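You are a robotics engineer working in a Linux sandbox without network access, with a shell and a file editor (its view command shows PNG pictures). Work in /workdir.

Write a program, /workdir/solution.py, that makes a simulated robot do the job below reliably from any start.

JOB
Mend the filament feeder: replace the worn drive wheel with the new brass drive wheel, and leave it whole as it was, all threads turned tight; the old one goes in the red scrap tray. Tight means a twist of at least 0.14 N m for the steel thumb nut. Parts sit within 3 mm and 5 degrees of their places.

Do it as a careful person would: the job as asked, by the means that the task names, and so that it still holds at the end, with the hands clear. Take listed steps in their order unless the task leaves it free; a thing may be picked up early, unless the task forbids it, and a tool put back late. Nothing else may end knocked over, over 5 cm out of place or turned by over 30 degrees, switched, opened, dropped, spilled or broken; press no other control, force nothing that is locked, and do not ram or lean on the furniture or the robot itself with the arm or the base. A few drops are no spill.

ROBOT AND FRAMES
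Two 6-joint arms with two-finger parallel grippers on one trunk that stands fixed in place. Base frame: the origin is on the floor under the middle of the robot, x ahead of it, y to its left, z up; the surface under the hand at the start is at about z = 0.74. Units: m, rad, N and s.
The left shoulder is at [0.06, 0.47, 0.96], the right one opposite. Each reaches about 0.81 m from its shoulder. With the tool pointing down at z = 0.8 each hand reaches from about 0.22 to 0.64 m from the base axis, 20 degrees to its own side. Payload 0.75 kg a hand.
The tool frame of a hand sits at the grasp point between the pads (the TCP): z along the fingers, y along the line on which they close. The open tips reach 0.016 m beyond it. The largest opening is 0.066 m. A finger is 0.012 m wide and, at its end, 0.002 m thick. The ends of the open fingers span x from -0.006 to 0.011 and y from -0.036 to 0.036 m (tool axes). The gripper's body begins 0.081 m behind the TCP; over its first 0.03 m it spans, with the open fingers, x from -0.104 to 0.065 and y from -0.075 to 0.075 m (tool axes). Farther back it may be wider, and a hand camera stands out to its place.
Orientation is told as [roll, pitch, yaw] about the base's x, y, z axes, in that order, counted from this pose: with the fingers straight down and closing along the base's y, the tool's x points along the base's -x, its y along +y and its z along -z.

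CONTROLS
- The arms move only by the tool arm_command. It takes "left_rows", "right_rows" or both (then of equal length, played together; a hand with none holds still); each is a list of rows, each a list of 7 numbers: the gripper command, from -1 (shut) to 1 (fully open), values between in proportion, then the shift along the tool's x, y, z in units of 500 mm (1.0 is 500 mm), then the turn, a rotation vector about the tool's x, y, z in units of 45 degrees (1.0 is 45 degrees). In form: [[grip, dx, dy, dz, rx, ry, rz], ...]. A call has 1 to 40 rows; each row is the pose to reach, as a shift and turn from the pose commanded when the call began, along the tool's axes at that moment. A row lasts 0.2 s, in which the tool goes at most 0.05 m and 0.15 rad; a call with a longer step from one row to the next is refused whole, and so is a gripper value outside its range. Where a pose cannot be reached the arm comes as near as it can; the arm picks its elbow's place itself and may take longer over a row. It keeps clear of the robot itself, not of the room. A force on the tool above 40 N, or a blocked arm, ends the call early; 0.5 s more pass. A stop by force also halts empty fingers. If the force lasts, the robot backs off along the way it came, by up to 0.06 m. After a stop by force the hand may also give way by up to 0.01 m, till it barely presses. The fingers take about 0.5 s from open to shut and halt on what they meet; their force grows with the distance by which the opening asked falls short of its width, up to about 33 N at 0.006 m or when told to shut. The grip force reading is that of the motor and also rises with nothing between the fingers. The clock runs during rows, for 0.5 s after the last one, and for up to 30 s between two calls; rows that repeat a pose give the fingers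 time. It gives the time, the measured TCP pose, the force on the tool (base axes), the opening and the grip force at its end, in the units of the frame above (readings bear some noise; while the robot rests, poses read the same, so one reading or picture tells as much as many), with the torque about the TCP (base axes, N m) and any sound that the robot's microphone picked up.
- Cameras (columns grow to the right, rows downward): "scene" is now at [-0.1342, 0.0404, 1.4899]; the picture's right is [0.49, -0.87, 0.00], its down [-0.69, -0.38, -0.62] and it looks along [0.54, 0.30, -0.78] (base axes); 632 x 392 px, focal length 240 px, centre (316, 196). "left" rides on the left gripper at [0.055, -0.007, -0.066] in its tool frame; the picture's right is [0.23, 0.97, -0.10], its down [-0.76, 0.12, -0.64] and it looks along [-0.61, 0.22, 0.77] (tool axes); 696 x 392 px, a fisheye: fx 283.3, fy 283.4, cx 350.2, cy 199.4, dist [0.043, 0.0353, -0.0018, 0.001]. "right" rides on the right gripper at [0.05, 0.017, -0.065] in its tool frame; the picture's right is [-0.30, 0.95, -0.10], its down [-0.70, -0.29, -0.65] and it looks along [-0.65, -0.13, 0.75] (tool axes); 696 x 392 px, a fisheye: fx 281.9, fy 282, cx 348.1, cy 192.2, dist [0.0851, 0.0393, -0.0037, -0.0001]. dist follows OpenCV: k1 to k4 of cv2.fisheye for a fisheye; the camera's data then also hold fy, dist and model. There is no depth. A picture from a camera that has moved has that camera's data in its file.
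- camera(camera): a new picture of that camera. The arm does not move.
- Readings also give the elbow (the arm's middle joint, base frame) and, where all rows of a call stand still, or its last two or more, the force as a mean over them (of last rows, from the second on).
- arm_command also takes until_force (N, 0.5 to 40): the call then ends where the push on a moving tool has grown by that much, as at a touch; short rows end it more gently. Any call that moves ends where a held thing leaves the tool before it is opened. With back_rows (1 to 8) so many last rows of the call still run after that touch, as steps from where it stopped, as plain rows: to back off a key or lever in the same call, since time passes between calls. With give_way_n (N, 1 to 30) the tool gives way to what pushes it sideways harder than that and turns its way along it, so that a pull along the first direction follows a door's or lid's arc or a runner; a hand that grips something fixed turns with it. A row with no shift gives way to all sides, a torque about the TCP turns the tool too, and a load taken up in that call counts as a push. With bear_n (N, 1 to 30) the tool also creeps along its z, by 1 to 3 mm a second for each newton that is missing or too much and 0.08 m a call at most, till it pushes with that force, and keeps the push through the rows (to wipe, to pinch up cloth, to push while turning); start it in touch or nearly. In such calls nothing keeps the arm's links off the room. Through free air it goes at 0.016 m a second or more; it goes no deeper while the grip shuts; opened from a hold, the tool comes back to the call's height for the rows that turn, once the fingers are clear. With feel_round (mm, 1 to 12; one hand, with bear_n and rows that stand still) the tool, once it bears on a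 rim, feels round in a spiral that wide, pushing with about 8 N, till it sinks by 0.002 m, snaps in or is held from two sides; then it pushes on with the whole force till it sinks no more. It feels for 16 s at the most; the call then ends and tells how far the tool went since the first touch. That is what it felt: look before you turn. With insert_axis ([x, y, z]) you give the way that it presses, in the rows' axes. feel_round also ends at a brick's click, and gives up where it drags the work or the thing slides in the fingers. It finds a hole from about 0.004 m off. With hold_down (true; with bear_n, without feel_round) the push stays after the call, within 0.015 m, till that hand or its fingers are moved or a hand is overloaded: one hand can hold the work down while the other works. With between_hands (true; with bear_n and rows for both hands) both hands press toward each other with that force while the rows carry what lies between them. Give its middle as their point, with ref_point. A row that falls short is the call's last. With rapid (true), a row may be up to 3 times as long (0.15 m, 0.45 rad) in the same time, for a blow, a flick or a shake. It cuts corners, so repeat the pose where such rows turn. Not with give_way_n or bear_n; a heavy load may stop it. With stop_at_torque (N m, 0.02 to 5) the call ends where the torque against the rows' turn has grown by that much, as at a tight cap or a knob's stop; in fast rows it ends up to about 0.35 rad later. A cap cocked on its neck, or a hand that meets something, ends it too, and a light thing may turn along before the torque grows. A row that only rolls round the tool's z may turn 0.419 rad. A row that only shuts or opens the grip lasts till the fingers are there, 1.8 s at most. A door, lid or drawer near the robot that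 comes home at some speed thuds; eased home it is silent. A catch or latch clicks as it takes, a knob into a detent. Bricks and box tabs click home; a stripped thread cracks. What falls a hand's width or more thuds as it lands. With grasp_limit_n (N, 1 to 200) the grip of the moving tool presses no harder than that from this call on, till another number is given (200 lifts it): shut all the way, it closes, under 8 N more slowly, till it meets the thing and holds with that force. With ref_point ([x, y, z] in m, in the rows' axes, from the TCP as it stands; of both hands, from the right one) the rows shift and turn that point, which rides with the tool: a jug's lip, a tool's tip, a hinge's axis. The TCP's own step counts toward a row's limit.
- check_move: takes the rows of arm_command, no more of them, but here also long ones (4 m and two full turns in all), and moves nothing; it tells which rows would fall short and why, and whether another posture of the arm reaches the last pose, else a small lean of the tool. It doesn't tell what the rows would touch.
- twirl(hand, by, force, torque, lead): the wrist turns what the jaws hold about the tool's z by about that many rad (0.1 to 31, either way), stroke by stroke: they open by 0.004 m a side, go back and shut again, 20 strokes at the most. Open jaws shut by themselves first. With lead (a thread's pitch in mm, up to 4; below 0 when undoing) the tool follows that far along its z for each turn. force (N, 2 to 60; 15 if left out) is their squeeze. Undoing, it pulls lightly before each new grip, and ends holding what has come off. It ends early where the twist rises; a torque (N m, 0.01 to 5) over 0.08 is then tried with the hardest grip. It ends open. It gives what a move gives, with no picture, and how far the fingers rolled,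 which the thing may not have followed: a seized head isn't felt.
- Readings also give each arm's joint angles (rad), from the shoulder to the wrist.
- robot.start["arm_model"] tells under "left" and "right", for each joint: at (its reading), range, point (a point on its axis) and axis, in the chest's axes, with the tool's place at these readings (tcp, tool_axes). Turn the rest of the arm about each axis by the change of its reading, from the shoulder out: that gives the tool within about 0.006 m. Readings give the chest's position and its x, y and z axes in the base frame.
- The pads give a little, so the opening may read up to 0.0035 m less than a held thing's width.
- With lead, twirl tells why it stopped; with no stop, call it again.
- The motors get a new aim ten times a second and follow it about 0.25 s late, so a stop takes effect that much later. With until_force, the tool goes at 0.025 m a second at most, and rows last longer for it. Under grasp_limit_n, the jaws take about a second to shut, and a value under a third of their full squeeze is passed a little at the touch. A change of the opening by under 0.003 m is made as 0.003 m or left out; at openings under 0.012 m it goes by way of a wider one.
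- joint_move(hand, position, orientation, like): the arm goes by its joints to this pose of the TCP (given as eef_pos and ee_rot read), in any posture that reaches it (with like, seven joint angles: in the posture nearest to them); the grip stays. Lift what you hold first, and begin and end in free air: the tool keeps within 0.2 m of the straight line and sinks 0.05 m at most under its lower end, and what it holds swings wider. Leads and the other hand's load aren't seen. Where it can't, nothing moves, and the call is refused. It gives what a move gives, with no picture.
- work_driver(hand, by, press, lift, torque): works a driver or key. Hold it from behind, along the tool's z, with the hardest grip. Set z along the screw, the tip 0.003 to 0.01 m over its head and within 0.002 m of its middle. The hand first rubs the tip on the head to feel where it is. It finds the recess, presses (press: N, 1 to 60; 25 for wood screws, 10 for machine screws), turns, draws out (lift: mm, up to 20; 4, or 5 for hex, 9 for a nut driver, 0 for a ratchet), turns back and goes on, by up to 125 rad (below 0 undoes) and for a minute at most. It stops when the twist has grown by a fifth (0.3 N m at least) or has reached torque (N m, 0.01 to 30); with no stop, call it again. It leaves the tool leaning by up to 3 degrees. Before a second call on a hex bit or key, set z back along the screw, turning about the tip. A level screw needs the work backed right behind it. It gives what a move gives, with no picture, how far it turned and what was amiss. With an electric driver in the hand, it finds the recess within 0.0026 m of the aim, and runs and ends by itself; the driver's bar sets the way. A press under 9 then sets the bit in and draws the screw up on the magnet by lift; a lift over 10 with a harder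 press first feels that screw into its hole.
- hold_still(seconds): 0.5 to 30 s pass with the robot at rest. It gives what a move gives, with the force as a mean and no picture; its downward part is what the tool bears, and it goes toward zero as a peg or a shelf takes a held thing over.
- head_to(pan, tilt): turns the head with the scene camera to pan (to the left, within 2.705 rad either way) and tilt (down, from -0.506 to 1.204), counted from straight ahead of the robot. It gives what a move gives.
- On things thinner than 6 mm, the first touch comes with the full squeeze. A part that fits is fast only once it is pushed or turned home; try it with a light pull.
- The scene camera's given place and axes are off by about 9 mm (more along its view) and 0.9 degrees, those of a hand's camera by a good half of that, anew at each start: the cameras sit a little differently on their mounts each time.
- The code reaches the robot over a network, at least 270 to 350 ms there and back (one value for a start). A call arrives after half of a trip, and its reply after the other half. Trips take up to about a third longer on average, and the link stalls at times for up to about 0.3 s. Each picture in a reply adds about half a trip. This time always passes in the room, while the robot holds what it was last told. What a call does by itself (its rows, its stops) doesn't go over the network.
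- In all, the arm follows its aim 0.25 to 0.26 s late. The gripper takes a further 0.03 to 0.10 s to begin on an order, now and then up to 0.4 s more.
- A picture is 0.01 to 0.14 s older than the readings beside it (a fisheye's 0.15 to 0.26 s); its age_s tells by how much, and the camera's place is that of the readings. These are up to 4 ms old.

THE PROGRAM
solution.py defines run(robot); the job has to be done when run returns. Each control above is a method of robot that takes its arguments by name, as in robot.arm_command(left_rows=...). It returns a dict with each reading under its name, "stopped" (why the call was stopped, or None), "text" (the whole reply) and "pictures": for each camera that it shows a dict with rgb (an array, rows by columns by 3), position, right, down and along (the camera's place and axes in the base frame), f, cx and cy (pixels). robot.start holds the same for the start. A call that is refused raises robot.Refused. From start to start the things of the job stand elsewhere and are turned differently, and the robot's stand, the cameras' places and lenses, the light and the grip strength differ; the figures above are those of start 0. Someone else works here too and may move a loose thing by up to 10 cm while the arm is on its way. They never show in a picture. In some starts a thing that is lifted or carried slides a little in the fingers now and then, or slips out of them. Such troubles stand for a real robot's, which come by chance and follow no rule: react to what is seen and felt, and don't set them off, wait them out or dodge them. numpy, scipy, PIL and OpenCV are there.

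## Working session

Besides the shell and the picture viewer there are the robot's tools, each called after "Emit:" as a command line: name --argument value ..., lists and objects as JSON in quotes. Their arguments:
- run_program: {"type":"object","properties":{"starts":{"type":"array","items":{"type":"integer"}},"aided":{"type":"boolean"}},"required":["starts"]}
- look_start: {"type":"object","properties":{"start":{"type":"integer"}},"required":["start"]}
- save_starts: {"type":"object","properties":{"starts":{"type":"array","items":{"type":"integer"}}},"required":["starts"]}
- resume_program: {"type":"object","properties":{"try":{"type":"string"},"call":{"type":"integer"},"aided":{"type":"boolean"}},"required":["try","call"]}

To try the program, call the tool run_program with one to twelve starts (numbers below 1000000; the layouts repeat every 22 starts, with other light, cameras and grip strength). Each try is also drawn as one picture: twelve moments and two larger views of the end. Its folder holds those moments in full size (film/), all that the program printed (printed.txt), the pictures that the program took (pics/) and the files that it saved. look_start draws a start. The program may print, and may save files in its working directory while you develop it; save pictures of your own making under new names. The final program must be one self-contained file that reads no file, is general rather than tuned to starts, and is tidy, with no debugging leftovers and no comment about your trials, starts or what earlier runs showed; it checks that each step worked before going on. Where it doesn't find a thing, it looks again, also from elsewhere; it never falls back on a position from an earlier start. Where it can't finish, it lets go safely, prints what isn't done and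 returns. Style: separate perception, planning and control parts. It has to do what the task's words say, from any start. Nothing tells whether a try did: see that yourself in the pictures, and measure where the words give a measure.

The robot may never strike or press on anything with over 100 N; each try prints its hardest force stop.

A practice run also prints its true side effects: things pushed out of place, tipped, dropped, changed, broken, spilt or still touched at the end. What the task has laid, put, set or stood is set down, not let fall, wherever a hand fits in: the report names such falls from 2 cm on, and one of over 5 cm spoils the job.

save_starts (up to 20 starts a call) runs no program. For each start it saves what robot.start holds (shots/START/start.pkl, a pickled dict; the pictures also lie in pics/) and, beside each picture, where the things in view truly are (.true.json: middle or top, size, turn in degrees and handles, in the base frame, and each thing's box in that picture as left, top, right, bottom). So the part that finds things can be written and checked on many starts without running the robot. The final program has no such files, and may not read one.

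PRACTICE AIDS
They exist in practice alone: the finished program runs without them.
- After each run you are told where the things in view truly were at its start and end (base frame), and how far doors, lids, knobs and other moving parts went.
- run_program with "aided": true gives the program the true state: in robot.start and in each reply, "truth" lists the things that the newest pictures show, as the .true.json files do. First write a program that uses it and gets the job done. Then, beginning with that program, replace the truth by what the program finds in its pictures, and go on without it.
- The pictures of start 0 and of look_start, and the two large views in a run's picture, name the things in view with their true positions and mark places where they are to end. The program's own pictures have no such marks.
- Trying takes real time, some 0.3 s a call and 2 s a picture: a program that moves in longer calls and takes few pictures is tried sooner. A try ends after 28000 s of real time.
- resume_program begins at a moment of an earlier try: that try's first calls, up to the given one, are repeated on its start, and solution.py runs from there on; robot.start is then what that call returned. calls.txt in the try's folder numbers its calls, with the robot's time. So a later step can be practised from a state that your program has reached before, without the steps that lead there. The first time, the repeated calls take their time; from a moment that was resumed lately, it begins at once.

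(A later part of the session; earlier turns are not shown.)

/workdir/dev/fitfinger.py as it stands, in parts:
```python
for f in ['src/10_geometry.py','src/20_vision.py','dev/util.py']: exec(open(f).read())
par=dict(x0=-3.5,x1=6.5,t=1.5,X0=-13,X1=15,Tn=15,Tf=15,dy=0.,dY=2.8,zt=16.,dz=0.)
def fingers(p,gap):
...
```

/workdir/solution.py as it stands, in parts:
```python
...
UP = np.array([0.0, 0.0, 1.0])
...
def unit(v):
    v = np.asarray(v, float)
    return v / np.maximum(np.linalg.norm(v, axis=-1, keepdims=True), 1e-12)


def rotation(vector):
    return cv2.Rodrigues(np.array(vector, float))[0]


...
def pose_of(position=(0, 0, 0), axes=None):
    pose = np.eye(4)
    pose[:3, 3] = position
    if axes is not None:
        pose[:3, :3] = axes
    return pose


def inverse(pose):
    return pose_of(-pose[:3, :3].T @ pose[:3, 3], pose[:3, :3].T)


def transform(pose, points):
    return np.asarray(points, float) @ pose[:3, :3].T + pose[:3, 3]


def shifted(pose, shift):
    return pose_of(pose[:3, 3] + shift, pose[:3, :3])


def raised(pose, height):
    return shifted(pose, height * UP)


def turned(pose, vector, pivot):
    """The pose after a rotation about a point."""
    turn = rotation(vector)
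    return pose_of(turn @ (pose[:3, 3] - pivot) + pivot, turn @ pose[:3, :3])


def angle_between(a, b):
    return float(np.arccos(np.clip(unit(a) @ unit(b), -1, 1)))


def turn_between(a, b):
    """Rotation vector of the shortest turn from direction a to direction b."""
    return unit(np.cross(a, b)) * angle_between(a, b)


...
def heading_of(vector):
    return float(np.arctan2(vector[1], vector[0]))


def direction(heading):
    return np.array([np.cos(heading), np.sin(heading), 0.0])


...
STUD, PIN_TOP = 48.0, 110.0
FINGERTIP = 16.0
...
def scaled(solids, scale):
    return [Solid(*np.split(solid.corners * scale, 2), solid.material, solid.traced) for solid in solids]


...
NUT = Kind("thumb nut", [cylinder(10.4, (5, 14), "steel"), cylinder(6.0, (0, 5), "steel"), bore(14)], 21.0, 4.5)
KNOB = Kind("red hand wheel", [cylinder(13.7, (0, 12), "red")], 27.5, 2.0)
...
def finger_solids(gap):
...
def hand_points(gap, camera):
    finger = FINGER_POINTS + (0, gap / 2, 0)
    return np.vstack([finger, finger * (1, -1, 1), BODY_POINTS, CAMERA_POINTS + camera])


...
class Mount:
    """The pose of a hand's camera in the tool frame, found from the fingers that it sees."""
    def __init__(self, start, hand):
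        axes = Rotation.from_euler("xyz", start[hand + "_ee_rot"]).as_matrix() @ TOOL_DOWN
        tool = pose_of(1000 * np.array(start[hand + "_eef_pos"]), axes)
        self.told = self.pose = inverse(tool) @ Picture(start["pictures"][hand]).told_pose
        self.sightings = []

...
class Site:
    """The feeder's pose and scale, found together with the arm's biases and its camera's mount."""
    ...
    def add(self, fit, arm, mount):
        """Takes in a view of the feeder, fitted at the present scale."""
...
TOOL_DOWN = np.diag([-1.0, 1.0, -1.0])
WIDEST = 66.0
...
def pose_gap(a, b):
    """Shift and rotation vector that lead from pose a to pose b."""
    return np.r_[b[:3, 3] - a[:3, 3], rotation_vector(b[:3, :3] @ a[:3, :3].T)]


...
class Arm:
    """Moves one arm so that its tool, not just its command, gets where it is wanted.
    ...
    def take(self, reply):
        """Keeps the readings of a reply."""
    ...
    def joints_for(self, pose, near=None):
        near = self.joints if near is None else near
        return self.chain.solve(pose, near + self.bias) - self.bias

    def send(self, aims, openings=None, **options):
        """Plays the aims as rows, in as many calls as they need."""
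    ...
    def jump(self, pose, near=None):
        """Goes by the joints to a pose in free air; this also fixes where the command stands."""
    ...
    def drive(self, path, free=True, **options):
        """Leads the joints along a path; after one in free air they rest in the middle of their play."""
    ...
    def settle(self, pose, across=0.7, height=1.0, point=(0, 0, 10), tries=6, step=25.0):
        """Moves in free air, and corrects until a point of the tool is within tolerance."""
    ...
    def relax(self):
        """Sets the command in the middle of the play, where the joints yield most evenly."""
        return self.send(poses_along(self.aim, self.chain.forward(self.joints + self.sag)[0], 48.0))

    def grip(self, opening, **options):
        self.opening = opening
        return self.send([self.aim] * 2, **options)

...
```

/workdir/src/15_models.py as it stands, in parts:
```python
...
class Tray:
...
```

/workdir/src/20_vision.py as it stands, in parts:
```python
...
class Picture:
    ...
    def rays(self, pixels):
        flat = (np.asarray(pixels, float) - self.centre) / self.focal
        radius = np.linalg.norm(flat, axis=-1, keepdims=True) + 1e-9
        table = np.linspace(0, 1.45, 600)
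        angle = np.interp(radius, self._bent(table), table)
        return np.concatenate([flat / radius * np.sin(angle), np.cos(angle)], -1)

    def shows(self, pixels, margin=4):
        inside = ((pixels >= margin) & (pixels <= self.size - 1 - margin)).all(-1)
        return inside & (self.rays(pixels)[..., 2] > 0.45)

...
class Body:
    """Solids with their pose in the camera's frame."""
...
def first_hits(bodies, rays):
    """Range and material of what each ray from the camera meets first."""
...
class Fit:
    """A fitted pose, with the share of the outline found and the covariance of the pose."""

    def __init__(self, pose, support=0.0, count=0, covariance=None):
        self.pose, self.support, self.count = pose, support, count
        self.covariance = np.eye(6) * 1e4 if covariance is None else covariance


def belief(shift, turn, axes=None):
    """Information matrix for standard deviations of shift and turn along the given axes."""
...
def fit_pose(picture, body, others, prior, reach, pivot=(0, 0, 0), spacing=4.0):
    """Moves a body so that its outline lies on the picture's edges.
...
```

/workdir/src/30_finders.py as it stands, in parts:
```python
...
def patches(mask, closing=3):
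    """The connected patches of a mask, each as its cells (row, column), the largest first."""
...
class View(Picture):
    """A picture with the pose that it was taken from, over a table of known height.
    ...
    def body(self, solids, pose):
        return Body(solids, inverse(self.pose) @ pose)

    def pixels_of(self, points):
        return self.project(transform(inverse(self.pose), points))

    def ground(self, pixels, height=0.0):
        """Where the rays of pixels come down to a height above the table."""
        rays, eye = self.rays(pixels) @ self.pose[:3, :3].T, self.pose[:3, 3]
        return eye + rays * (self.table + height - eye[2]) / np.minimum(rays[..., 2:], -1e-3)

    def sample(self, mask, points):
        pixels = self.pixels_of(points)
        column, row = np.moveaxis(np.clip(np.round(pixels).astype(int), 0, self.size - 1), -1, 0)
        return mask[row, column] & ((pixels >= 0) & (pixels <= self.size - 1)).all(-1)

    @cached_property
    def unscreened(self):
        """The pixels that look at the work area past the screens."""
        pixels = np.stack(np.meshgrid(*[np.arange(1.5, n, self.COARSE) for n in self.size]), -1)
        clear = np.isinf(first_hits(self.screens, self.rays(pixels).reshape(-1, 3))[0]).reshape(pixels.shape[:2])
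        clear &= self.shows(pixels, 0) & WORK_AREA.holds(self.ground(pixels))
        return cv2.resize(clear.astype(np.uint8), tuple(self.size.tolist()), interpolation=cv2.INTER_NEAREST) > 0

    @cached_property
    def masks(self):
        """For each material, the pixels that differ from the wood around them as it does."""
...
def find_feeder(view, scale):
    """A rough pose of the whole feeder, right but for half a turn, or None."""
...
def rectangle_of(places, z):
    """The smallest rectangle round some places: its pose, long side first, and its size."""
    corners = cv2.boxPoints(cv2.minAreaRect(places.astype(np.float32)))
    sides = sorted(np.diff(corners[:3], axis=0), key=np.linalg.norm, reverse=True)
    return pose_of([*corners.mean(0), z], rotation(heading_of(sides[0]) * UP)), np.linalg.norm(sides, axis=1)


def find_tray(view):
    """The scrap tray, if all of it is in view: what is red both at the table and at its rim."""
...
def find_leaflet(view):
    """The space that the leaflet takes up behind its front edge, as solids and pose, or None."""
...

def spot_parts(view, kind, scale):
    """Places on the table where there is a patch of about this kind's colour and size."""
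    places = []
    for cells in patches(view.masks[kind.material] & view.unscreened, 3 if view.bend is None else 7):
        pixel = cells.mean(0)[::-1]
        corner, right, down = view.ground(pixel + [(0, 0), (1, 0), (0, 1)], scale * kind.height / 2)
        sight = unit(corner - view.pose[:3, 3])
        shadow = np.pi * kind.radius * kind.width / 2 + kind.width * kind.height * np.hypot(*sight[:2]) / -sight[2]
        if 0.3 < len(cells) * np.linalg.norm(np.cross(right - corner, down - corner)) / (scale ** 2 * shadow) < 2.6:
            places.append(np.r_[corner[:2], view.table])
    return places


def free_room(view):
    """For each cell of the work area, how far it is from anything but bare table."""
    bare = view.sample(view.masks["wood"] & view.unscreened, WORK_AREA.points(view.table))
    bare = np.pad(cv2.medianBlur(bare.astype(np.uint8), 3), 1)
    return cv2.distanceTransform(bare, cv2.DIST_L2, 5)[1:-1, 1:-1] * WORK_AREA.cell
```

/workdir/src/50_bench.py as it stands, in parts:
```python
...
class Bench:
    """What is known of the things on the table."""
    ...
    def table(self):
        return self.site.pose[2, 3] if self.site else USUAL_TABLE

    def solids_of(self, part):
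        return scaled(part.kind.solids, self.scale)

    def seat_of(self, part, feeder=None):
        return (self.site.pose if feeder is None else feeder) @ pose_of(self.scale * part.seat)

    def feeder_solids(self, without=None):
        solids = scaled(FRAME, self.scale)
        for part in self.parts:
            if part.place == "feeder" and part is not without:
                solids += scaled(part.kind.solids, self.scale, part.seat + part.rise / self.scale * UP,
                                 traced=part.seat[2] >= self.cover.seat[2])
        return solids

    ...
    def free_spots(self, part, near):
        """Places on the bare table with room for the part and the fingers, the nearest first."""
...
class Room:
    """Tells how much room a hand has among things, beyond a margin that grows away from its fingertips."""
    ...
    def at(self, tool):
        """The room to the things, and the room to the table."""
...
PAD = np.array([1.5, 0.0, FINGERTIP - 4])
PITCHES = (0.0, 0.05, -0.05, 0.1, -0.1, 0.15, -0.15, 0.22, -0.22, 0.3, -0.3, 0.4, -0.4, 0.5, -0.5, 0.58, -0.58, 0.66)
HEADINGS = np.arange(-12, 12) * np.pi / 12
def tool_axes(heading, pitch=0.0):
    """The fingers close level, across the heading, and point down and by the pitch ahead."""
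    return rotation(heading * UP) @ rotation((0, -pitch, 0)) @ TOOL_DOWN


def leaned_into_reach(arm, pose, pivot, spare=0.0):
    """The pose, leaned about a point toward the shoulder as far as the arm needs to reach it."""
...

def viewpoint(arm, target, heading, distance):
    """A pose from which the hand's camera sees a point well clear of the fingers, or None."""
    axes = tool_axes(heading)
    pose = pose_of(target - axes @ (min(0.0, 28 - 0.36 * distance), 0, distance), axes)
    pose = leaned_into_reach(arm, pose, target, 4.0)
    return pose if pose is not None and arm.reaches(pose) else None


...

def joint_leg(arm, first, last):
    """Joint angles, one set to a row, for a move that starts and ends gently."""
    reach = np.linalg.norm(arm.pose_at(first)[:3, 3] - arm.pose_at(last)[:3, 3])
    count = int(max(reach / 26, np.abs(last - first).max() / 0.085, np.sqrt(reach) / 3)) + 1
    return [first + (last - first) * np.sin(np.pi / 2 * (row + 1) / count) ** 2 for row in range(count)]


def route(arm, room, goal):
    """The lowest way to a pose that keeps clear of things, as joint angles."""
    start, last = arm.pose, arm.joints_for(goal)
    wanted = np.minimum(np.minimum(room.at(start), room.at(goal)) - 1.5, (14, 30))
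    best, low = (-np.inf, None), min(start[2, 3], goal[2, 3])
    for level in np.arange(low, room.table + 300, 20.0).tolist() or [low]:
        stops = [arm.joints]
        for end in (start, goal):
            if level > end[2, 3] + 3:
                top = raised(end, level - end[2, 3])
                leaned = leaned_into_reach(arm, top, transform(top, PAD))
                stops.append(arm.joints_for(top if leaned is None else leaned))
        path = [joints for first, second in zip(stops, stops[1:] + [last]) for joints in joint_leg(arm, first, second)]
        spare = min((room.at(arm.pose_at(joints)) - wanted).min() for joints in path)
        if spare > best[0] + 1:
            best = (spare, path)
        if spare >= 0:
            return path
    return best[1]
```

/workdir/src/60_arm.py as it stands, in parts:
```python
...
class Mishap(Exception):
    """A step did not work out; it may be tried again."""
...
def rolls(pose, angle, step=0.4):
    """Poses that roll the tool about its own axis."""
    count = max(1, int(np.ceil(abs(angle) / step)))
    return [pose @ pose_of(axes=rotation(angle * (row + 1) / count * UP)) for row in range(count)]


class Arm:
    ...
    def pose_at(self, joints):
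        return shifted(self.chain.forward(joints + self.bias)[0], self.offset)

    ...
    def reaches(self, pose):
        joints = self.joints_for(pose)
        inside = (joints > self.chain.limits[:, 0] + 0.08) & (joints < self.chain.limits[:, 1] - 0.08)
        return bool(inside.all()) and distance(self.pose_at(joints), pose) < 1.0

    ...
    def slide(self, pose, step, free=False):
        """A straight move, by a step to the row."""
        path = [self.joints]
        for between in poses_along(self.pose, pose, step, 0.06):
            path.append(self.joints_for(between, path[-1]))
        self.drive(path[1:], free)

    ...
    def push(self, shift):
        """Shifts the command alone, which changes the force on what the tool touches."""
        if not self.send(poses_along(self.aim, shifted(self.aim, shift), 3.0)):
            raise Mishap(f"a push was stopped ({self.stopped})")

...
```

```bash
cd /workdir && python - <<'E'
import re
p='src/50_bench.py'; s=open(p).read()
i=s.index('def viewpoint('); j=s.index('def joint_leg(')
s=s[:i]+'''def viewpoint(arm, target, heading, back, height):
    """A pose of the tool above a target and back from it, leaned as far as need be, or None."""
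    pose = pose_of(target - back * direction(heading) + height * UP, tool_axes(heading))
    pose = leaned_into_reach(arm, pose, target, 4.0)
    return pose if pose is not None and arm.reaches(pose) else None


def holds_for(kind, scale):
    """The ways to hold an upright part, each as the part's pose in the tool frame."""
    holds = []
    for pitch in PITCHES:
        for heading in (0.0,) if kind.is_round else (0.0, np.pi):
            axes = tool_axes(heading, pitch)
            drop = max(-axes[2] @ ((x, 0, FINGERTIP) - PAD) for x in (-2, 8))
            holds.append(inverse(pose_of(max(scale * kind.waist, scale * kind.hem + drop) * UP - axes @ PAD, axes)))
    return holds


def opening_for(kind, scale):
    return min(WIDEST, scale * kind.width + 13)


class Grasp:
    """A pose of the tool, the part's pose in the tool frame, and how awkward that is."""

    def __init__(self, tool, hold, cost):
        self.tool, self.hold, self.cost = tool, hold, cost


def best_grasp(arm, room, pose, holds, spins, lift):
    """The easiest of the holds on a part at a pose, spun about the vertical and lifted from there, or None."""
    options, best = [], None
    for hold in holds:
        for spin in spins:
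            tool = turned(pose @ inverse(hold), spin * UP, pose[:3, 3])
            slack, roll = min(arm.slack(tool), arm.slack(raised(tool, lift))), abs(arm.chain.rough(tool)[5])
            cost = 25 * angle_between(tool[:3, 2], -UP) + 0.5 * roll ** 2 + 0.1 * max(0.0, 10 - slack)
            if slack >= 0 and roll < 2.8:
                options.append(Grasp(tool, hold, cost))
    for grasp in sorted(options, key=lambda option: option.cost):
        if best and grasp.cost >= best.cost:
            break
        beside, below = room.at(grasp.tool)
        if beside >= -0.3 and below >= -2.0:
            beside = min([beside] + [room.at(raised(grasp.tool, height))[0] for height in (lift / 2, lift)])
            grasp.cost += 0.08 * max(0.0, 10 - beside) ** 2
            if beside >= -0.3 and (best is None or grasp.cost < best.cost) and arm.reaches(grasp.tool):
                best = grasp
    return best


'''+s[j:]
s=s.replace('''    wanted = np.minimum(np.minimum(room.at(start), room.at(goal)) - 1.5, (14, 30))
    best, low''','''    ends = [(end[:3, 3], np.array(room.at(end)) - 1.5) for end in (start, goal)]

    def spare_at(pose):
        wanted = np.min([least + 0.4 * np.linalg.norm(pose[:3, 3] - end) for end, least in ends] + [(14, 30)], 0)
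        return (room.at(pose) - wanted).min()

    best, low''').replace("spare = min((room.at(arm.pose_at(joints)) - wanted).min() for joints in path)","spare = min(spare_at(arm.pose_at(joints)) for joints in path)")
open(p,'w').write(s)

p='src/30_finders.py'; s=open(p).read()
s=s.replace('''    @cached_property
    def unscreened(self):''','''    def fit(self, solids, pose, shift, turn, reach, pivot=(0, 0, 0), axes=None, screens=None):
        """Fits solids from a pose that is right to within shift and turn along the given axes."""
        axes = self.pose[:3, :3].T @ (np.eye(3) if axes is None else axes)
        screens = self.screens if screens is None else [self.body(*screen) for screen in screens]
        fit = fit_pose(self, self.body(solids, pose), screens, belief(shift, turn, axes), reach, pivot)
        fit.placed = self.pose @ fit.pose
        return fit

    def share_coloured(self, solids, pose):
        """Which share of a part, as far as it would show at this pose, has the part's colour."""
        corners = self.pixels_of(transform(pose, np.vstack([solid.corners for solid in solids])))
        pixels = np.stack(np.meshgrid(*np.linspace(corners.min(0), corners.max(0), 24).T), -1).reshape(-1, 2)
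        pixels = pixels[self.shows(pixels)]
        ranges, materials = first_hits([self.body(solids, pose)], self.rays(pixels))
        shown = (materials == solids[0].material) & (ranges < first_hits(self.screens, self.rays(pixels))[0])
        columns, rows = np.round(pixels[shown]).astype(int).T
        return float(self.masks[solids[0].material][rows, columns].mean()) if shown.sum() > 30 else 0.0

    @cached_property
    def unscreened(self):''')
i=s.index('def spot_parts('); j=s.index('def free_room(')
s=s[:i]+'''def spot_parts(view, kind, scale, floor=0.0):
    """Rough poses on the table where there is a patch of about this kind's colour and size."""
    poses = []
    for cells in patches(view.masks[kind.material] & view.unscreened, 3 if view.bend is None else 7):
        pixel, height = cells.mean(0)[::-1], floor + scale * kind.height / 2
        corner, right, down = view.ground(pixel + [(0, 0), (1, 0), (0, 1)], height)
        sight = unit(corner - view.pose[:3, 3])
        shadow = np.pi * kind.radius * kind.width / 2 + kind.width * kind.height * np.hypot(*sight[:2]) / -sight[2]
        if 0.3 < len(cells) * np.linalg.norm(np.cross(right - corner, down - corner)) / (scale ** 2 * shadow) < 2.6:
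            pose = rectangle_of(view.ground(cells[:, ::-1], height)[:, :2], view.table + floor)[0]
            poses.append(pose_of(np.r_[corner[:2], view.table + floor]) if kind.is_round else pose)
    return poses


def find_parts(view, kind, scale, guesses=(), floor=0.0):
    """The parts of a kind that stand on the table in a close view, as fits, the surest first."""
    solids, found = scaled(kind.solids, scale), []
    for guess in [*guesses, *spot_parts(view, kind, scale, floor)]:
        fit = view.fit(solids, guess, (10, 10, 0.5), (0.003, 0.003, 0.003 if kind.is_round else 0.2), 16)
        coloured = view.share_coloured(solids, fit.placed)
        log('    cand', kind.name, fit.placed[:3, 3].round(1), 'sup %.2f n %d col %.2f' % (fit.support, fit.count, coloured))  #dev
        if fit.support > 0.5 and fit.count >= 12 and coloured > 0.45:
            found.append(fit)
    return sorted(found, key=lambda fit: -fit.support)


'''+s[j:]
open(p,'w').write(s)

p='src/20_vision.py'; s=open(p).read()
s=s.replace('''    """A fitted pose, with the share of the outline found and the covariance of the pose."""''','''    """A pose fitted in the camera's frame, its covariance, and the share of the outline that was found.

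    Where the camera's own pose is known, placed is the same pose in the base frame.
    """''').replace("self.pose, self.support, self.count = pose, support, count","self.pose, self.support, self.count, self.placed = pose, support, count, None")
open(p,'w').write(s)
E
cat > src/70_hand.py <<'E'


# ======================================================================================
# Control: a hand that looks, travels, takes and sets down.
# ======================================================================================

class Hand:
    """An arm with its gripper and camera. The hold is the pose of the held part in the tool frame."""

    HOVER = 32.0

    def __init__(self, robot, side, bench):
        self.robot, self.side, self.bench = robot, side, bench
        self.arm, self.mount = Arm(robot, side), Mount(robot.start, side)
        self.home = pose_of(self.arm.shoulder + (240, 0 if side == "left" else 70, -30), tool_axes(0.0))
        self.held = self.hold = None

    def own_screens(self, without=None):
        screens = [(finger_solids(self.arm.gap), self.arm.pose)]
        if self.held not in (None, without):
            screens.append((self.bench.solids_of(self.held), self.arm.pose @ self.hold))
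        return screens

    def look(self, without=None):
        """A new picture, in which everything known is screened off, but for the part looked for."""
        reply = self.robot.camera(camera=self.side)
        self.arm.take(reply)
        looked(self, reply, without)  #dev
        return View(reply["pictures"][self.side], self.arm.pose @ self.mount.pose, self.bench.table,
                    self.own_screens(without) + self.bench.things(without))

    def see_fingers(self):
        for opening in (24.0, WIDEST):
            self.arm.grip(opening)
            self.mount.see_fingers(self.look(), self.arm.gap)

    def fit_feeder(self, view, pose, shift, turn, reach, without=None):
        return view.fit(self.bench.feeder_solids(without), pose, shift, turn, reach,
                        self.bench.scale * Site.PIVOT, screens=self.own_screens())

    def see_feeder(self, view):
        """The feeder's pose as this arm finds it from where it is now."""
        fit = self.fit_feeder(view, self.bench.site.pose, 0.8, 0.004, 6)
        log('  feeder', pose_gap(raised(self.bench.site.pose, 100), fit.placed @ pose_of(100 * UP)) * [1, 1, 1, 1e3, 1e3, 1e3], 'sup %.2f n %d' % (fit.support, fit.count))  #dev
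        return fit.placed if fit.support > 0.6 and fit.count > 40 else self.bench.site.pose

    def see_hold(self, view):
        """Finds how the held part sits between the fingers."""
        solids, pivot = self.bench.solids_of(self.held), transform(inverse(self.hold), PAD)
        tool = self.arm.pose
        fits = [view.fit(solids, tool @ self.hold, shift, turn, reach, pivot, tool[:3, :3], self.own_screens(self.held))
                for shift, turn, reach in (((1.0, 0.5, 0.5), (0.01, 0.02, 0.01), 6), ((4, 0.7, 4), (0.02, 0.2, 0.02), 25))]
        fit = fits[fits[1].support > fits[0].support + 0.12]
        log('  hold', [(pose_gap(self.hold, inverse(tool) @ f.placed) * [1, 1, 1, 1e3, 1e3, 1e3]).round(1) for f in fits], ['%.2f/%d' % (f.support, f.count) for f in fits])  #dev
        if fit.support > 0.45:
            self.hold = inverse(tool) @ fit.placed
        return fit.support > 0.45

    def room(self, gap, without=None, loaded=False):
        points = hand_points(gap, self.mount.pose[:3, 3])
        if loaded and self.held:
            corners = np.vstack([solid.corners for solid in self.bench.solids_of(self.held)[:2]])
            points = np.vstack([points, transform(self.hold, corners)])
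        return Room(self.bench.things(without), self.bench.table, points)

    def grasp_at(self, part, pose, holds=None, lift=HOVER, spin_freely=False):
        """The best way for this hand to take or leave a part at a pose, or None."""
        scale = self.bench.scale
        return best_grasp(self.arm, self.room(opening_for(part.kind, scale), part), pose,
                          holds_for(part.kind, scale) if holds is None else holds,
                          HEADINGS if part.kind.is_round or spin_freely else [0.0], lift)

    def vantage(self, target, height):
        """A pose with room around it from which the camera sees a point, or None."""
        room, bearing = self.room(self.arm.gap), heading_of(target - self.arm.shoulder)
        for above in (height, height + 50, height + 110):
            for turn in sorted(HEADINGS[::2], key=abs):
                tool = viewpoint(self.arm, target, bearing + turn, max(0.0, 0.36 * above - 28), above)
                if tool is not None and min(room.at(tool)) > 12:
                    eye = (tool @ self.mount.pose)[:3, 3]
                    things = [Body(solids, shifted(pose, -eye)) for solids, pose in room.things]
                    if first_hits(things, unit([target - eye]))[0][0] > np.linalg.norm(target - eye) - 25:
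                        return tool
        return None

    def travel(self, goal):
        if not self.arm.aim_known:
            self.arm.jump(self.arm.joints)
        self.arm.drive(route(self.arm, self.room(self.arm.gap, loaded=True), goal))
        self.check_held()

    def feels(self, part):
        return abs(self.arm.gap + 1.3 - self.bench.scale * part.kind.width) < 2.5

    def check_held(self):
        if self.held and self.arm.gap < 4:
            raise Mishap(f"the {self.held.kind.name} slipped out of the fingers")

    def close_on(self, part, tool, hold):
        """Comes down from straight above a part and grips it."""
        height = self.arm.pose[2, 3] - tool[2, 3]
        self.arm.settle(raised(tool, height), 2.0, 4.0, 0.04)
        self.arm.slide(tool, 6.0, free=True)
        self.arm.settle(tool, 0.7, 0.8, 0.02, tries=3)
        if abs(self.arm.pose[2, 3] - tool[2, 3]) > 2.5:
            raise Mishap(f"the fingers did not get down beside the {part.kind.name}")
        self.arm.grip(0.0)
        log('  gripped', part.kind.name, 'gap %.1f' % self.arm.gap, pose_gap(tool, self.arm.pose)[:3])  #dev
        if not self.feels(part):
            raise Mishap(f"the fingers did not close on the {part.kind.name}")
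        self.hold = inverse(self.arm.pose) @ tool @ hold
        self.hold[1, 3] = hold[1, 3]

    def let_go(self, part, rise):
        """Opens the fingers and lifts them clear."""
        self.arm.relax()
        self.arm.grip(opening_for(part.kind, self.bench.scale))
        self.held = None
        self.arm.slide(raised(self.arm.pose, rise), 8.0, free=True)

    def spot(self, part, view):
        """Notes where a part stands in a view. Tells whether it is there."""
        others = [other.pose for other in self.bench.parts if other.place in ("table", "tray") and other is not part]
        fits = find_parts(view, part.kind, self.bench.scale, [] if part.pose is None else [part.pose])
        fits = [fit for fit in fits if all(np.linalg.norm(pose_gap(fit.placed, other)[:2]) > 12 for other in others)]
        if fits:
            pose = fits[0].placed
            if part.pose is not None and pose[:3, 0] @ part.pose[:3, 0] < 0:
                pose = turned(pose, np.pi * UP, pose[:3, 3])
            part.place, part.pose = "table", pose
        return bool(fits)

    def pick(self, part, holds=None):
        """Takes a part from the table."""
        self.arm.grip(opening_for(part.kind, self.bench.scale))
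        for _ in range(4):
            expected, grasp = part.pose, self.grasp_at(part, part.pose, holds)
            if grasp is None:
                raise Mishap(f"the {part.kind.name} cannot be taken that way where it now stands")
            self.travel(raised(grasp.tool, self.HOVER))
            if not self.spot(part, self.look(part)):
                part.place = "lost"
                raise Mishap(f"the {part.kind.name} is no longer where it stood")
            if np.linalg.norm(pose_gap(expected, part.pose)[:2]) < 6:
                break
        else:
            raise Mishap(f"the {part.kind.name} does not stay in one place")
        if part.kind.is_round:
            part.pose = pose_of(part.pose[:3, 3], (grasp.tool @ grasp.hold)[:3, :3])
        self.close_on(part, part.pose @ inverse(grasp.hold), grasp.hold)
        self.held, part.place = part, "hand"
        self.arm.slide(raised(self.arm.pose, 22), 6.0, free=True)
        self.check_held()

    def set_down(self, pose, place):
        """Lowers the held part from just above a pose onto it, and leaves it there."""
        part = self.held
        self.arm.settle(raised(pose, 8) @ inverse(self.hold), 2.5, 3.0, 0.1)
        self.arm.slide(raised(pose, -2.5) @ inverse(self.hold), 2.5)
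        self.check_held()
        log('  down', pose_gap(pose, self.arm.pose @ self.hold)[:3], self.arm.force)  #dev
        part.place, part.pose = place, pose
        self.let_go(part, self.HOVER)

    def park(self, spots):
        """Sets the held part down on the first of the spots that this hand reaches and finds bare."""
        part = self.held
        for spot in spots:
            grasp = self.grasp_at(part, pose_of(spot), [self.hold], spin_freely=True)
            if grasp is not None:
                self.travel(raised(grasp.tool, self.HOVER))
                self.see_hold(self.look(part))
                self.set_down(grasp.tool @ grasp.hold, "table")
                return
        raise Mishap(f"there is no free place for the {part.kind.name}")
E
cat > src/75_fitter.py <<'E'


# ======================================================================================
# Control: work on the feeder.
# ======================================================================================

class Fitter:
    """Takes parts off the feeder's pins and fits them on again with one hand."""

    STROKE = 2.7
    NUT_TRAVEL = 5.0
    TIGHT = 0.2

    def __init__(self, hand):
        self.hand, self.arm, self.bench = hand, hand.arm, hand.bench

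    def pin_length(self, part):
        """How far a part has to rise from its seat to be off its pin."""
        return self.bench.scale * (PIN_TOP - part.seat[2])

    def grasp_for(self, part, holds=None):
        grasp = self.hand.grasp_at(part, self.bench.seat_of(part), holds, self.pin_length(part) + 14)
        if grasp is None:
            raise Mishap(f"the seat of the {part.kind.name} cannot be reached")
        return grasp

    def hover_over(self, part):
        """Brings the open fingers over a part's seat. Gives the grasp there and the part's pose, if it is seen."""
        grasp = self.grasp_for(part)
        self.arm.grip(opening_for(part.kind, self.bench.scale))
        self.hand.travel(raised(grasp.tool, self.pin_length(part) + 14))
        view = self.hand.look(part)
        feeder = self.hand.see_feeder(view)
        grasp.tool = feeder @ inverse(self.bench.site.pose) @ grasp.tool
        seat, solids = grasp.tool @ grasp.hold, self.bench.solids_of(part)
        fit = view.fit(solids, raised(seat, part.rise), (0.4, 0.4, 4.0), 0.01, 12)
        coloured = view.share_coloured(solids, fit.placed)
        log('  on seat', part.kind.name, pose_gap(seat, fit.placed)[:3], 'sup %.2f n %d col %.2f' % (fit.support, fit.count, coloured), 'lean %.2f roll %.2f' % (angle_between(grasp.tool[:3, 2], -UP), self.arm.roll))  #dev
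        return grasp, fit.placed[2, 3] - seat[2, 3] if fit.support > 0.4 and coloured > 0.3 else None

    def take_off(self, part, pull=12.0):
        """Draws a part off its pin, pulling with no more than so many newtons. Tells whether it came."""
        arm, grasp = self.arm, self.hover_over(part)[0]
        tool = raised(grasp.tool, part.rise)
        self.hand.close_on(part, tool, grasp.hold)
        start, resting = arm.pose, arm.force[2]
        for height in range(7, 50, 5):
            arm.slide(raised(start, height), 50.0)
            log('  pull', height, '%.1f' % (arm.pose[2, 3] - start[2, 3]), arm.force, 'gap %.1f' % arm.gap)  #dev
            if arm.pose[2, 3] > start[2, 3] + 3.5 or resting - arm.force[2] > pull:
                break
        if arm.pose[2, 3] < start[2, 3] + 3.5 or not self.hand.feels(part):
            self.hand.let_go(part, self.pin_length(part) + 14)
            return False
        self.hand.held, part.place, part.pose = part, "hand", None
        arm.slide(raised(start, self.pin_length(part) - part.rise + 12), 4.0, free=True)
        self.hand.check_held()
        return True

    def put_on(self, part, rise=0.0):
        """Threads the held part onto its pin and lowers it to its seat, or to so far above it."""
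        arm, hand, length = self.arm, self.hand, self.pin_length(part)
        grasp = self.grasp_for(part, [hand.hold])
        on_feeder = inverse(self.bench.site.pose) @ grasp.tool @ hand.hold
        hand.travel(raised(grasp.tool, length + 12))
        for miss in ((0, 0), (0, 0), (1.3, 0), (-1.3, 0), (0, 1.3), (0, -1.3), (2.6, 0), (-2.6, 0)):
            view = hand.look(part)
            hand.see_hold(view)
            seat = hand.see_feeder(view) @ on_feeder
            tool = seat @ inverse(hand.hold) @ pose_of((*miss, 0))
            arm.settle(raised(tool, length + 5), 0.45, 1.5, 0.1 if part.kind.is_round else 0.008, hand.hold[:3, 3])
            arm.slide(raised(tool, length - 9), 2.0)
            hand.check_held()
            log('  thread', miss, pose_gap(raised(seat, length), arm.pose @ hand.hold)[:3], arm.force)  #dev
            if arm.pose[2, 3] < tool[2, 3] + length - 2.3:
                break
            arm.slide(raised(tool, length + 10), 4.0, free=True)
        else:
            raise Mishap(f"the {part.kind.name} does not go onto its pin")
        part.place, part.rise, hand.held = "feeder", rise, None
        arm.slide(raised(tool, rise - 4), 4.0)
        log('  seated', pose_gap(seat, arm.pose @ hand.hold)[:3], arm.force)  #dev
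        return tool

    def fit(self, part):
        self.put_on(part)
        self.hand.let_go(part, self.pin_length(part) + 14)

    def press(self):
        """Presses straight down, by steps, until something snaps home. Tells whether it did."""
        arm, resting = self.arm, self.arm.force[2]
        for _ in range(14):
            if "snap" in arm.heard or arm.force[2] > 34:
                break
            arm.push(-3 * UP)
            log('  press', arm.pose[2, 3].round(1), arm.force, arm.heard)  #dev
        return "snap" in arm.heard

    def snap_on(self, part):
        self.arm.heard = ""
        self.put_on(part)
        snapped = self.press()
        self.hand.let_go(part, self.pin_length(part) + 14)
        return snapped

    def straddle(self, nut, roll):
        """Brings the open fingers down around a nut, with the tool's axis through it. Gives how high the nut stands."""
        arm, (grasp, rise) = self.arm, self.hover_over(nut)
        middle = transform(grasp.tool @ grasp.hold, self.bench.scale * 11 * UP)
        tool = pose_of(middle + (FINGERTIP - 4.5) * UP, tool_axes(heading_of(grasp.tool[:3, 1]) - np.pi / 2))
        tool = leaned_into_reach(arm, tool, middle, 1.0)
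        arm.settle(raised(tool, 18), 2.0, 4.0, 0.1)
        arm.slide(tool, 5.0, free=True)
        arm.settle(tool, 0.6, 0.8, 0.1, transform(inverse(tool), middle))
        arm.send(rolls(arm.aim, roll - arm.roll))
        log('  straddle lean %.3f' % angle_between(tool[:3, 2], -UP), 'roll %.2f' % arm.roll)  #dev
        return rise

    def unscrew(self, nut, strokes):
        arm, opening = self.arm, opening_for(nut.kind, self.bench.scale)
        self.straddle(nut, self.STROKE)
        for _ in range(strokes):
            out = [arm.aim] + rolls(arm.aim, -2 * self.STROKE)
            back = [out[-1]] * 2 + rolls(out[-1], 2 * self.STROKE)
            if not arm.send(out + back, [0.0] * (len(out) + 1) + [opening] * (len(back) - 1)):
                raise Mishap(f"undoing a nut was stopped ({arm.stopped})")
            log('  stroke', transform(inverse(self.bench.seat_of(nut)) @ arm.pose, (0, 0, 16)), arm.force)  #dev
        nut.rise = self.bench.scale * self.NUT_TRAVEL
        arm.slide(raised(arm.pose, 20), 6.0, free=True)

    def screw_down(self, nut):
        """Runs a nut down its stud, stroke by stroke, until it is tight."""
        arm, opening = self.arm, opening_for(nut.kind, self.bench.scale)
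        self.straddle(nut, -self.STROKE)
        level, tight = arm.pose[2, 3], False
        for _ in range(16):
            arm.grip(0.0)
            if not self.hand.feels(nut):
                raise Mishap("the fingers did not close on the nut")
            arm.push(-5 * UP)
            if not arm.send(rolls(arm.aim, self.STROKE - 0.4 - arm.roll), stop_at_torque=0.12):
                log('  stop', arm.stopped, arm.torque, arm.roll)  #dev
                tight = self.twist_holds()
                break
            log('  stroke', transform(inverse(self.bench.seat_of(nut)) @ arm.pose, (0, 0, 16)), arm.force, arm.torque)  #dev
            arm.push((5 + level - arm.pose[2, 3]) * UP)
            arm.grip(opening)
            arm.send(rolls(arm.aim, -self.STROKE - arm.roll))
        self.hand.let_go(nut, 22)
        return tight

    def twist_holds(self):
        """Turns on by small steps. Tells whether the nut stands up to a twist well above the one asked for."""
        arm = self.arm
        for _ in range(8):
            arm.send(rolls(arm.aim, 0.04))
            log('  twist', arm.torque, '%.3f' % arm.roll)  #dev
            if abs(arm.torque[2]) > self.TIGHT + 0.12:
                return True
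        return False
E
cat > src/80_job.py <<'E'


# ======================================================================================
# The job.
# ======================================================================================

class Job:
    GAZES = ((0.08, 0.9), (0.5, 0.85), (-0.35, 0.85))
    NEAR_VIEWS = ((0.0, 30, 175), (0.0, 0, 80), (1.8, 0, 80), (-1.8, 0, 80), (-0.8, 120, 80), (0.8, 110, 80))
    FAR_VIEWS = ((0.0, 220, 110), (-0.45, 190, 110), (0.0, 130, 110))

    def __init__(self, robot):
        self.robot, self.bench = robot, Bench()
        self.hands = [Hand(robot, side, self.bench) for side in ("left", "right")]
        self.active = self.fitter = self.gaze = None
        self.head_error = np.eye(4)

    def overview(self, gaze=GAZES[0], screens=()):
        if gaze != self.gaze:
            self.robot.head_to(pan=gaze[0], tilt=gaze[1])
            self.gaze = gaze
        reply = self.robot.camera(camera="scene")
        view = View(reply["pictures"]["scene"], None, self.bench.table)
        looked(self, reply, None)  #dev
        return View(reply["pictures"]["scene"], view.pose @ self.head_error, self.bench.table, screens)

    def use(self, hand):
        """Gives the table over to one hand, or to none; the other waits at home."""
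        if self.active not in (None, hand):
            self.active.travel(self.active.home)
        self.active = hand
        if hand and hand.side not in self.bench.site.sightings:
            self.calibrate(hand)
        return hand

    def calibrate(self, hand):
        """Shows the feeder to a hand from several sides. The first hand to do so also measures it."""
        site, first = self.bench.site, hand is self.fitter.hand
        views = self.NEAR_VIEWS if first else self.FAR_VIEWS
        for turn, back, height in views:
            target = transform(site.pose, site.scale * Site.PIVOT)
            tool = viewpoint(hand.arm, target, heading_of(target - hand.arm.shoulder) + turn, back, height)
            if tool is None or min(hand.room(hand.arm.gap).at(tool)) < 8:
                log('  skipped view', turn, back, height, tool is None)  #dev
                continue
            hand.travel(tool)
            view, guesses = hand.look(), [site.pose]
            if first and hand.side not in site.sightings:
                guesses.append(turned(site.pose, np.pi * UP, target))
            fits = [hand.fit_feeder(view, guess, 10.0, 0.06, reach) for guess in guesses for reach in (50, 12)]
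            fits = [hand.fit_feeder(view, fit.placed, 10.0, 0.06, 8) for fit in fits]
            log('  view', [(round(f.support, 2), f.count) for f in fits])  #dev
            fit = max(fits, key=lambda fit: fit.support)
            if fit.support > 0.6 and fit.count > 40:
                site.add(fit, hand.arm, hand.mount, fixed=not first)
        if len(site.sightings.get(hand.side, ())) < len(views) / 2:
            site.sightings.pop(hand.side, None)
            raise Mishap(f"the {hand.side} hand's camera did not make out the feeder")

    def survey(self):
        bench = self.bench
        for gaze in self.GAZES:
            view = self.overview(gaze)
            rough = find_feeder(view, bench.scale)
            if rough is not None:
                break
        else:
            raise Mishap("the feeder is not to be seen")
        bench.site, bench.leaflet, bench.tray = Site(rough), find_leaflet(view), find_tray(view)
        self.fitter = Fitter(min(self.hands, key=lambda hand: np.linalg.norm(hand.arm.shoulder - rough[:3, 3])))
        self.use(self.fitter.hand)
        view.table = bench.table
        seen, true = (transform(inverse(view.pose) @ pose, 100 * UP)
                      for pose in (find_feeder(view, bench.scale), bench.site.pose))
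        self.head_error = self.head_error @ pose_of(axes=rotation(turn_between(seen, true)))
        view.pose = view.told_pose @ self.head_error
        bench.leaflet, bench.tray, bench.room = find_leaflet(view), find_tray(view), free_room(view)

    def nearest_hands(self, point):
        """The hands, the one that had best go to a point first."""
        return sorted(self.hands, key=lambda hand: max(np.linalg.norm((hand.arm.shoulder - point)[:2]), 570)
                      - 40 * (hand is self.fitter.hand))

    def look_at(self, point, part=None, height=110):
        """A close view of a point, and the hand that took it."""
        for hand in self.nearest_hands(point):
            if hand.vantage(point, height) is not None:
                self.use(hand).arm.grip(WIDEST)
                tool = hand.vantage(point, height)
                if tool is not None:
                    hand.travel(tool)
                    return hand, hand.look(part)
        return None, None

    def hiding_places(self, part):
        """Where to look for a part, the likeliest places first."""
        bench = self.bench
        if part.pose is not None:
            yield part.pose[:3, 3], 190
        self.use(None)
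        for gaze in self.GAZES[:1]:
            near = bench.site.pose if part.pose is None else part.pose
            poses = spot_parts(self.overview(gaze, bench.things(part)), part.kind, bench.scale)
            for pose in sorted(poses, key=lambda pose: np.linalg.norm(pose_gap(pose, near)[:2]))[:4]:
                yield pose[:3, 3], 110
        for heading in HEADINGS[::4]:
            yield bench.site.pose[:3, 3] + 95 * direction(heading), 130

    def search(self, part):
        for point, height in self.hiding_places(part):
            hand, view = self.look_at(point, part, height)
            if hand and hand.spot(part, view):
                return
        raise Mishap(f"the {part.kind.name} is nowhere to be seen")

    def spots_for(self, part, hand, holds):
        """Free spots from which a hand can take a part again in one of the holds."""
        feeder = self.bench.site.pose[:3, 3]
        near = feeder + 130 * unit((hand.arm.shoulder - feeder) * (1, 1, 0))
        for spot in self.bench.free_spots(part, near):
            if hand.arm.slack(pose_of(spot + 50 * UP, TOOL_DOWN)) > 15:
                if hand.grasp_at(part, pose_of(spot), holds, spin_freely=True):
                    yield spot

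    def fetch(self, part, hand, hold):
        """Gets a part into a hand in about a given hold, by way of the table if need be."""
        for _ in range(5):
            if part.place == "lost":
                self.search(part)
            if hand.held is part and angle_between(hand.hold[:3, 2], hold[:3, 2]) < 0.04:
                return
            if part.place == "hand":
                self.active.park(self.spots_for(part, hand, [hold]))
            elif hand.grasp_at(part, part.pose, [hold]):
                self.use(hand).pick(part, [hold])
            else:
                options = [(other.grasp_at(part, part.pose), other) for other in self.hands]
                options = [(grasp.cost + 3 * (other is not hand), other) for grasp, other in options if grasp]
                if not options:
                    raise Mishap(f"no hand gets at the {part.kind.name}")
                self.use(min(options, key=lambda option: option[0])[1]).pick(part)
        raise Mishap(f"the {part.kind.name} could not be taken the right way")

    def remove(self, part):
        """Takes a part off the feeder."""
        self.use(self.fitter.hand)
        for strokes in (8, 2, 2, 3, 4):
            if part.place != "feeder":
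                return
            if part.kind is NUT:
                self.fitter.unscrew(part, strokes)
            self.fitter.take_off(part, 32.0 if part.kind is KNOB else 8.0 if part.kind is NUT else 25.0)
        if part.place == "feeder":
            raise Mishap(f"the {part.kind.name} does not come off")

    def lay_aside(self, part):
        self.remove(part)
        if part.place == "hand":
            self.active.park(self.spots_for(part, self.active, [self.active.hold]))

    def scrap(self, part):
        bench = self.bench
        self.remove(part)
        pose = raised(bench.tray.pose, Tray.FLOOR)
        options = [(hand.grasp_at(part, pose, lift=40), hand) for hand in self.hands]
        options = [(grasp.cost + 3 * (hand is not self.fitter.hand), grasp, hand) for grasp, hand in options if grasp]
        if not options:
            raise Mishap("no hand reaches the scrap tray")
        _, grasp, hand = min(options, key=lambda option: option[0])
        self.fetch(part, hand, grasp.hold)
        grasp = hand.grasp_at(part, pose, [hand.hold], lift=40) or grasp
        hand.travel(raised(grasp.tool, 40))
        hand.see_hold(hand.look(part))
        hand.set_down(grasp.tool @ grasp.hold, "tray")
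        hand.look(part)

    def install(self, part):
        fitter = self.fitter
        if part.place != "feeder":
            self.fetch(part, fitter.hand, fitter.grasp_for(part).hold)
            if part.kind is KNOB:
                if not fitter.snap_on(part):
                    raise Mishap("the hand wheel did not snap home")
            else:
                fitter.put_on(part, self.bench.scale * Fitter.NUT_TRAVEL * (part.kind is NUT))
                fitter.hand.let_go(part, fitter.pin_length(part) + 14)
        if part.kind is NUT:
            if not fitter.screw_down(part):
                raise Mishap("a nut did not get tight")
            part.rise = 0.0
        fitter.hover_over(part)

    def recover(self):
        """After a mishap, brings the working hand back into free air."""
        hand = self.active
        if hand is None:
            return
        if hand.held and hand.arm.gap < 4:
            hand.held.pose = pose_of(np.r_[hand.arm.pose[:2, 3], self.bench.table])
            hand.held.place, hand.held = "lost", None
        hand.arm.relax()
        if not hand.held:
            hand.arm.grip(min(WIDEST, max(hand.arm.opening, hand.arm.gap + 10)))
        rise = self.bench.table + self.bench.scale * PIN_TOP + 45 - hand.arm.pose[2, 3]
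        if rise > 0:
            hand.arm.slide(raised(hand.arm.pose, min(rise, 70)), 6.0, free=True)

    def attempt(self, step, *parts):
        for tries_left in range(5, -1, -1):
            try:
                log('STEP', step.__name__, [p.kind.name for p in parts], 'call', CALLS[0])  #dev
                return step(*parts)
            except Mishap as mishap:
                log('MISHAP', mishap, 'call', CALLS[0])  #dev
                print(f"Mishap: {mishap}.")
                if not tries_left:
                    raise
                self.recover()

    def run(self):
        bench = self.bench
        for hand in self.hands:
            hand.arm.jump(hand.arm.joints_for(hand.home))
            hand.see_fingers()
        self.attempt(self.survey)
        self.attempt(self.search, bench.new)
        for part in (bench.knob, *bench.nuts, bench.cover, bench.gear):
            self.attempt(self.lay_aside, part)
        self.attempt(self.scrap, bench.worn)
        for part in (bench.new, bench.gear, bench.cover, *bench.nuts, bench.knob):
            self.attempt(self.install, part)
        self.use(None)


def run(robot):
    robot = Counted(robot)  #dev
    Job(robot).run()
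E
cat > dev/lib.py <<'E'

import pickle
_LOG=open('log.txt','w')
np.set_printoptions(suppress=True,linewidth=200,precision=2)
def log(*a):
    print(*a,file=_LOG); _LOG.flush()
def readings(r): return {k:v for k,v in r.items() if k not in('pictures','text','arm_model')}
CALLS=[0]; _N=[0]; _T={}
class Counted:
    def __init__(s,robot):
        s._r=robot; _note(robot.start)
    def __getattr__(s,n):
        a=getattr(s._r,n)
        if n in('start','Refused'): return a
        def f(**kw):
            r=a(**kw); CALLS[0]+=1; return r
        return f
def _note(r):
    for t in r.get('truth') or []:
        if t['name']=='feeder cover' and 'W' not in _T:
            k=t['size'][0]/.118; _T['W']=pose_of(1000*np.array(t['centre'])-[0,0,97*k],rotation([0,0,np.radians(t['yaw'])])); log('TRUE feeder',_T['W'][:3,3],t['yaw'],'k %.3f'%k)
def took(arm,reply):
    if reply.get('stopped'): log('  STOPPED',reply['stopped'],'call',CALLS[0])
    for l in reply.get('text','').splitlines():
        if l.startswith('heard') or 'out of reach' in l: log('  TEXT',l[:200],'call',CALLS[0])
def looked(who,reply,without):
    _note(reply)
    side=getattr(who,'side','scene'); b=who.bench
    d=dict(reply['pictures'][side]); d['rgb']=cv2.imencode('.png',np.asarray(d['rgb']))[1].tobytes()
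    rec=dict(shot=d,side=side,truth=reply.get('truth'),call=CALLS[0],without=b.parts.index(without) if without in b.parts else None,
        parts=[(p.place,p.pose,p.rise) for p in b.parts],site=b.site and (b.site.pose,b.site.scale),tray=b.tray and (b.tray.pose,b.tray.size),
        leaflet=b.leaflet and (b.leaflet[0][0].corners,b.leaflet[1]),W=_T.get('W'))
    if side!='scene': rec.update(tool=who.arm.pose,mount=who.mount.pose,gap=who.arm.gap,joints=who.arm.joints,held=b.parts.index(who.held) if who.held else None,hold=who.hold)
    else: rec.update(head=who.head_error)
    pickle.dump(rec,open('v%03d.pk'%_N[0],'wb'))
    s=''
    if without in b.parts and 'W' in _T and b.site:
        for t in reply.get('truth') or []:
            if without.kind.name.split()[0] in t['name'] and without.kind.name.split()[-1] in t['name']:
                s+=' true %s tilt %s'%(transform(b.site.pose,transform(inverse(_T['W']),1000*np.array(t['centre']))).round(),t['tilt'])
    log('  look',_N[0],side,'call',CALLS[0],'t %.0f'%reply['time'],s); _N[0]+=1
E
cat > mk.sh <<'E'
#!/bin/bash
# usage: mk.sh [extra.py]   development build with logging
cd /workdir; cat src/[0-9]*.py dev/lib.py "$@" > solution.py; python -m py_compile solution.py
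E
cat >> dev/util.py <<'E'
CALLS=[0]
def log(*a):
    if VERBOSE: print(*a)
VERBOSE=True
def took(*a): pass
def looked(*a): pass
E
./mk.sh; python -m pyflakes solution.py 2>&1 | head
```

```text
python3.13: No module named pyflakes
```

Emit:
run_program --starts '[0]' --aided true

```text
start 0: the program crashed; ended at 4 s after 3 calls; force stops 0; side effects: none; picture: runs/019_start0/film.png
truly, at the start (base frame, m): brass drive wheel middle [0.405, 0.305, 0.751], turned -143.0 degrees; white gear middle [0.479, 0.228, 0.824], turned -83.0 degrees; feeder cover middle [0.479, 0.228, 0.837], turned -83.0 degrees; steel thumb nut middle [0.474, 0.275, 0.848], turned 58.0 degrees; steel thumb nut middle [0.485, 0.18, 0.849], turned 144.0 degrees; red hand wheel middle [0.479, 0.228, 0.849], turned -83.0 degrees; worn drive wheel middle [0.479, 0.228, 0.805], turned -83.0 degrees; scrap top [0.434, 0.068, 0.744], turned -68.0 degrees; red scrap tray middle [0.434, 0.068, 0.752], turned -68.0 degrees; leaflet middle [0.658, 0.133, 0.871], turned -88.0 degrees
truly, at the end (base frame, m): brass drive wheel middle [0.405, 0.305, 0.751], turned -143.0 degrees; white gear middle [0.479, 0.228, 0.824], turned -83.0 degrees; feeder cover middle [0.479, 0.228, 0.837], turned -83.0 degrees; steel thumb nut middle [0.474, 0.275, 0.848], turned 58.0 degrees; steel thumb nut middle [0.485, 0.18, 0.849], turned 144.0 degrees; red hand wheel middle [0.479, 0.228, 0.849], turned -83.0 degrees; worn drive wheel middle [0.479, 0.228, 0.805], turned -83.0 degrees; scrap top [0.434, 0.068, 0.744], turned -68.0 degrees; red scrap tray middle [0.434, 0.068, 0.752], turned -68.0 degrees; leaflet middle [0.658, 0.133, 0.871], turned -88.0 degrees
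Traceback (most recent call last):
  File "solution.py", line 1752, in run
    Job(robot).run()
    ~~~~~~~~~~~~~~^^
  File "solution.py", line 1739, in run
    hand.see_fingers()
    ~~~~~~~~~~~~~~~~^^
  File "solution.py", line 1215, in see_fingers
    self.mount.see_fingers(self.look(), self.arm.gap)
                           ~~~~~~~~~^^
  File "solution.py", line 1207, in look
    self.arm.take(reply)
    ~~~~~~~~~~~~~^^^^^^^
  File "solution.py", line 1054, in take
    joints = reading("joint angles")[self.chain.used]
             ~~~~~~~^^^^^^^^^^^^^^^^
  File "solution.py", line 1052, in reading
    return np.array(reply[f"{self.hand}_{name}"], float)
                    ~~~~~^^^^^^^^^^^^^^^^^^^^^^^
KeyError: 'left_joint angles'
```

```bash
cd /workdir && python - <<'E'
p='src/70_hand.py'; s=open(p).read()
s=s.replace("        self.arm.take(reply)\n","")
open(p,'w').write(s)
p='dev/lib.py'; s=open(p).read()
s=s.replace("'t %.0f'%reply['time']","'t %.0f'%_T.get('t',0)").replace("def took(arm,reply):\n","def took(arm,reply):\n    _T['t']=reply.get('time',0)\n")
open(p,'w').write(s)
E
./mk.sh
```

```text
(no output)
```

Emit:
run_program --starts '[0]' --aided true

```text
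start 0: the program ran to its end; ended at 1009 s after 450 calls; force stops 0; side effects: none; picture: runs/020_start0/film.png
truly, at the start (base frame, m): brass drive wheel middle [0.405, 0.305, 0.751], turned -143.0 degrees; white gear middle [0.479, 0.228, 0.824], turned -83.0 degrees; feeder cover middle [0.479, 0.228, 0.837], turned -83.0 degrees; steel thumb nut middle [0.474, 0.275, 0.848], turned 58.0 degrees; steel thumb nut middle [0.485, 0.18, 0.849], turned 144.0 degrees; red hand wheel middle [0.479, 0.228, 0.849], turned -83.0 degrees; worn drive wheel middle [0.479, 0.228, 0.805], turned -83.0 degrees; scrap top [0.434, 0.068, 0.744], turned -68.0 degrees; red scrap tray middle [0.434, 0.068, 0.752], turned -68.0 degrees; leaflet middle [0.658, 0.133, 0.871], turned -88.0 degrees
truly, at the end (base frame, m): feeder cover middle [0.48, 0.228, 0.837], turned -83.0 degrees; steel thumb nut middle [0.474, 0.275, 0.848], turned -40.0 degrees; steel thumb nut middle [0.485, 0.18, 0.848], turned 40.0 degrees; red hand wheel middle [0.479, 0.228, 0.849], turned -83.0 degrees; worn drive wheel middle [0.438, 0.069, 0.755], turned -75.0 degrees; scrap top [0.434, 0.068, 0.744], turned -68.0 degrees
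Mishap: the thumb nut is no longer where it stood.
Mishap: the thumb nut is no longer where it stood.
```

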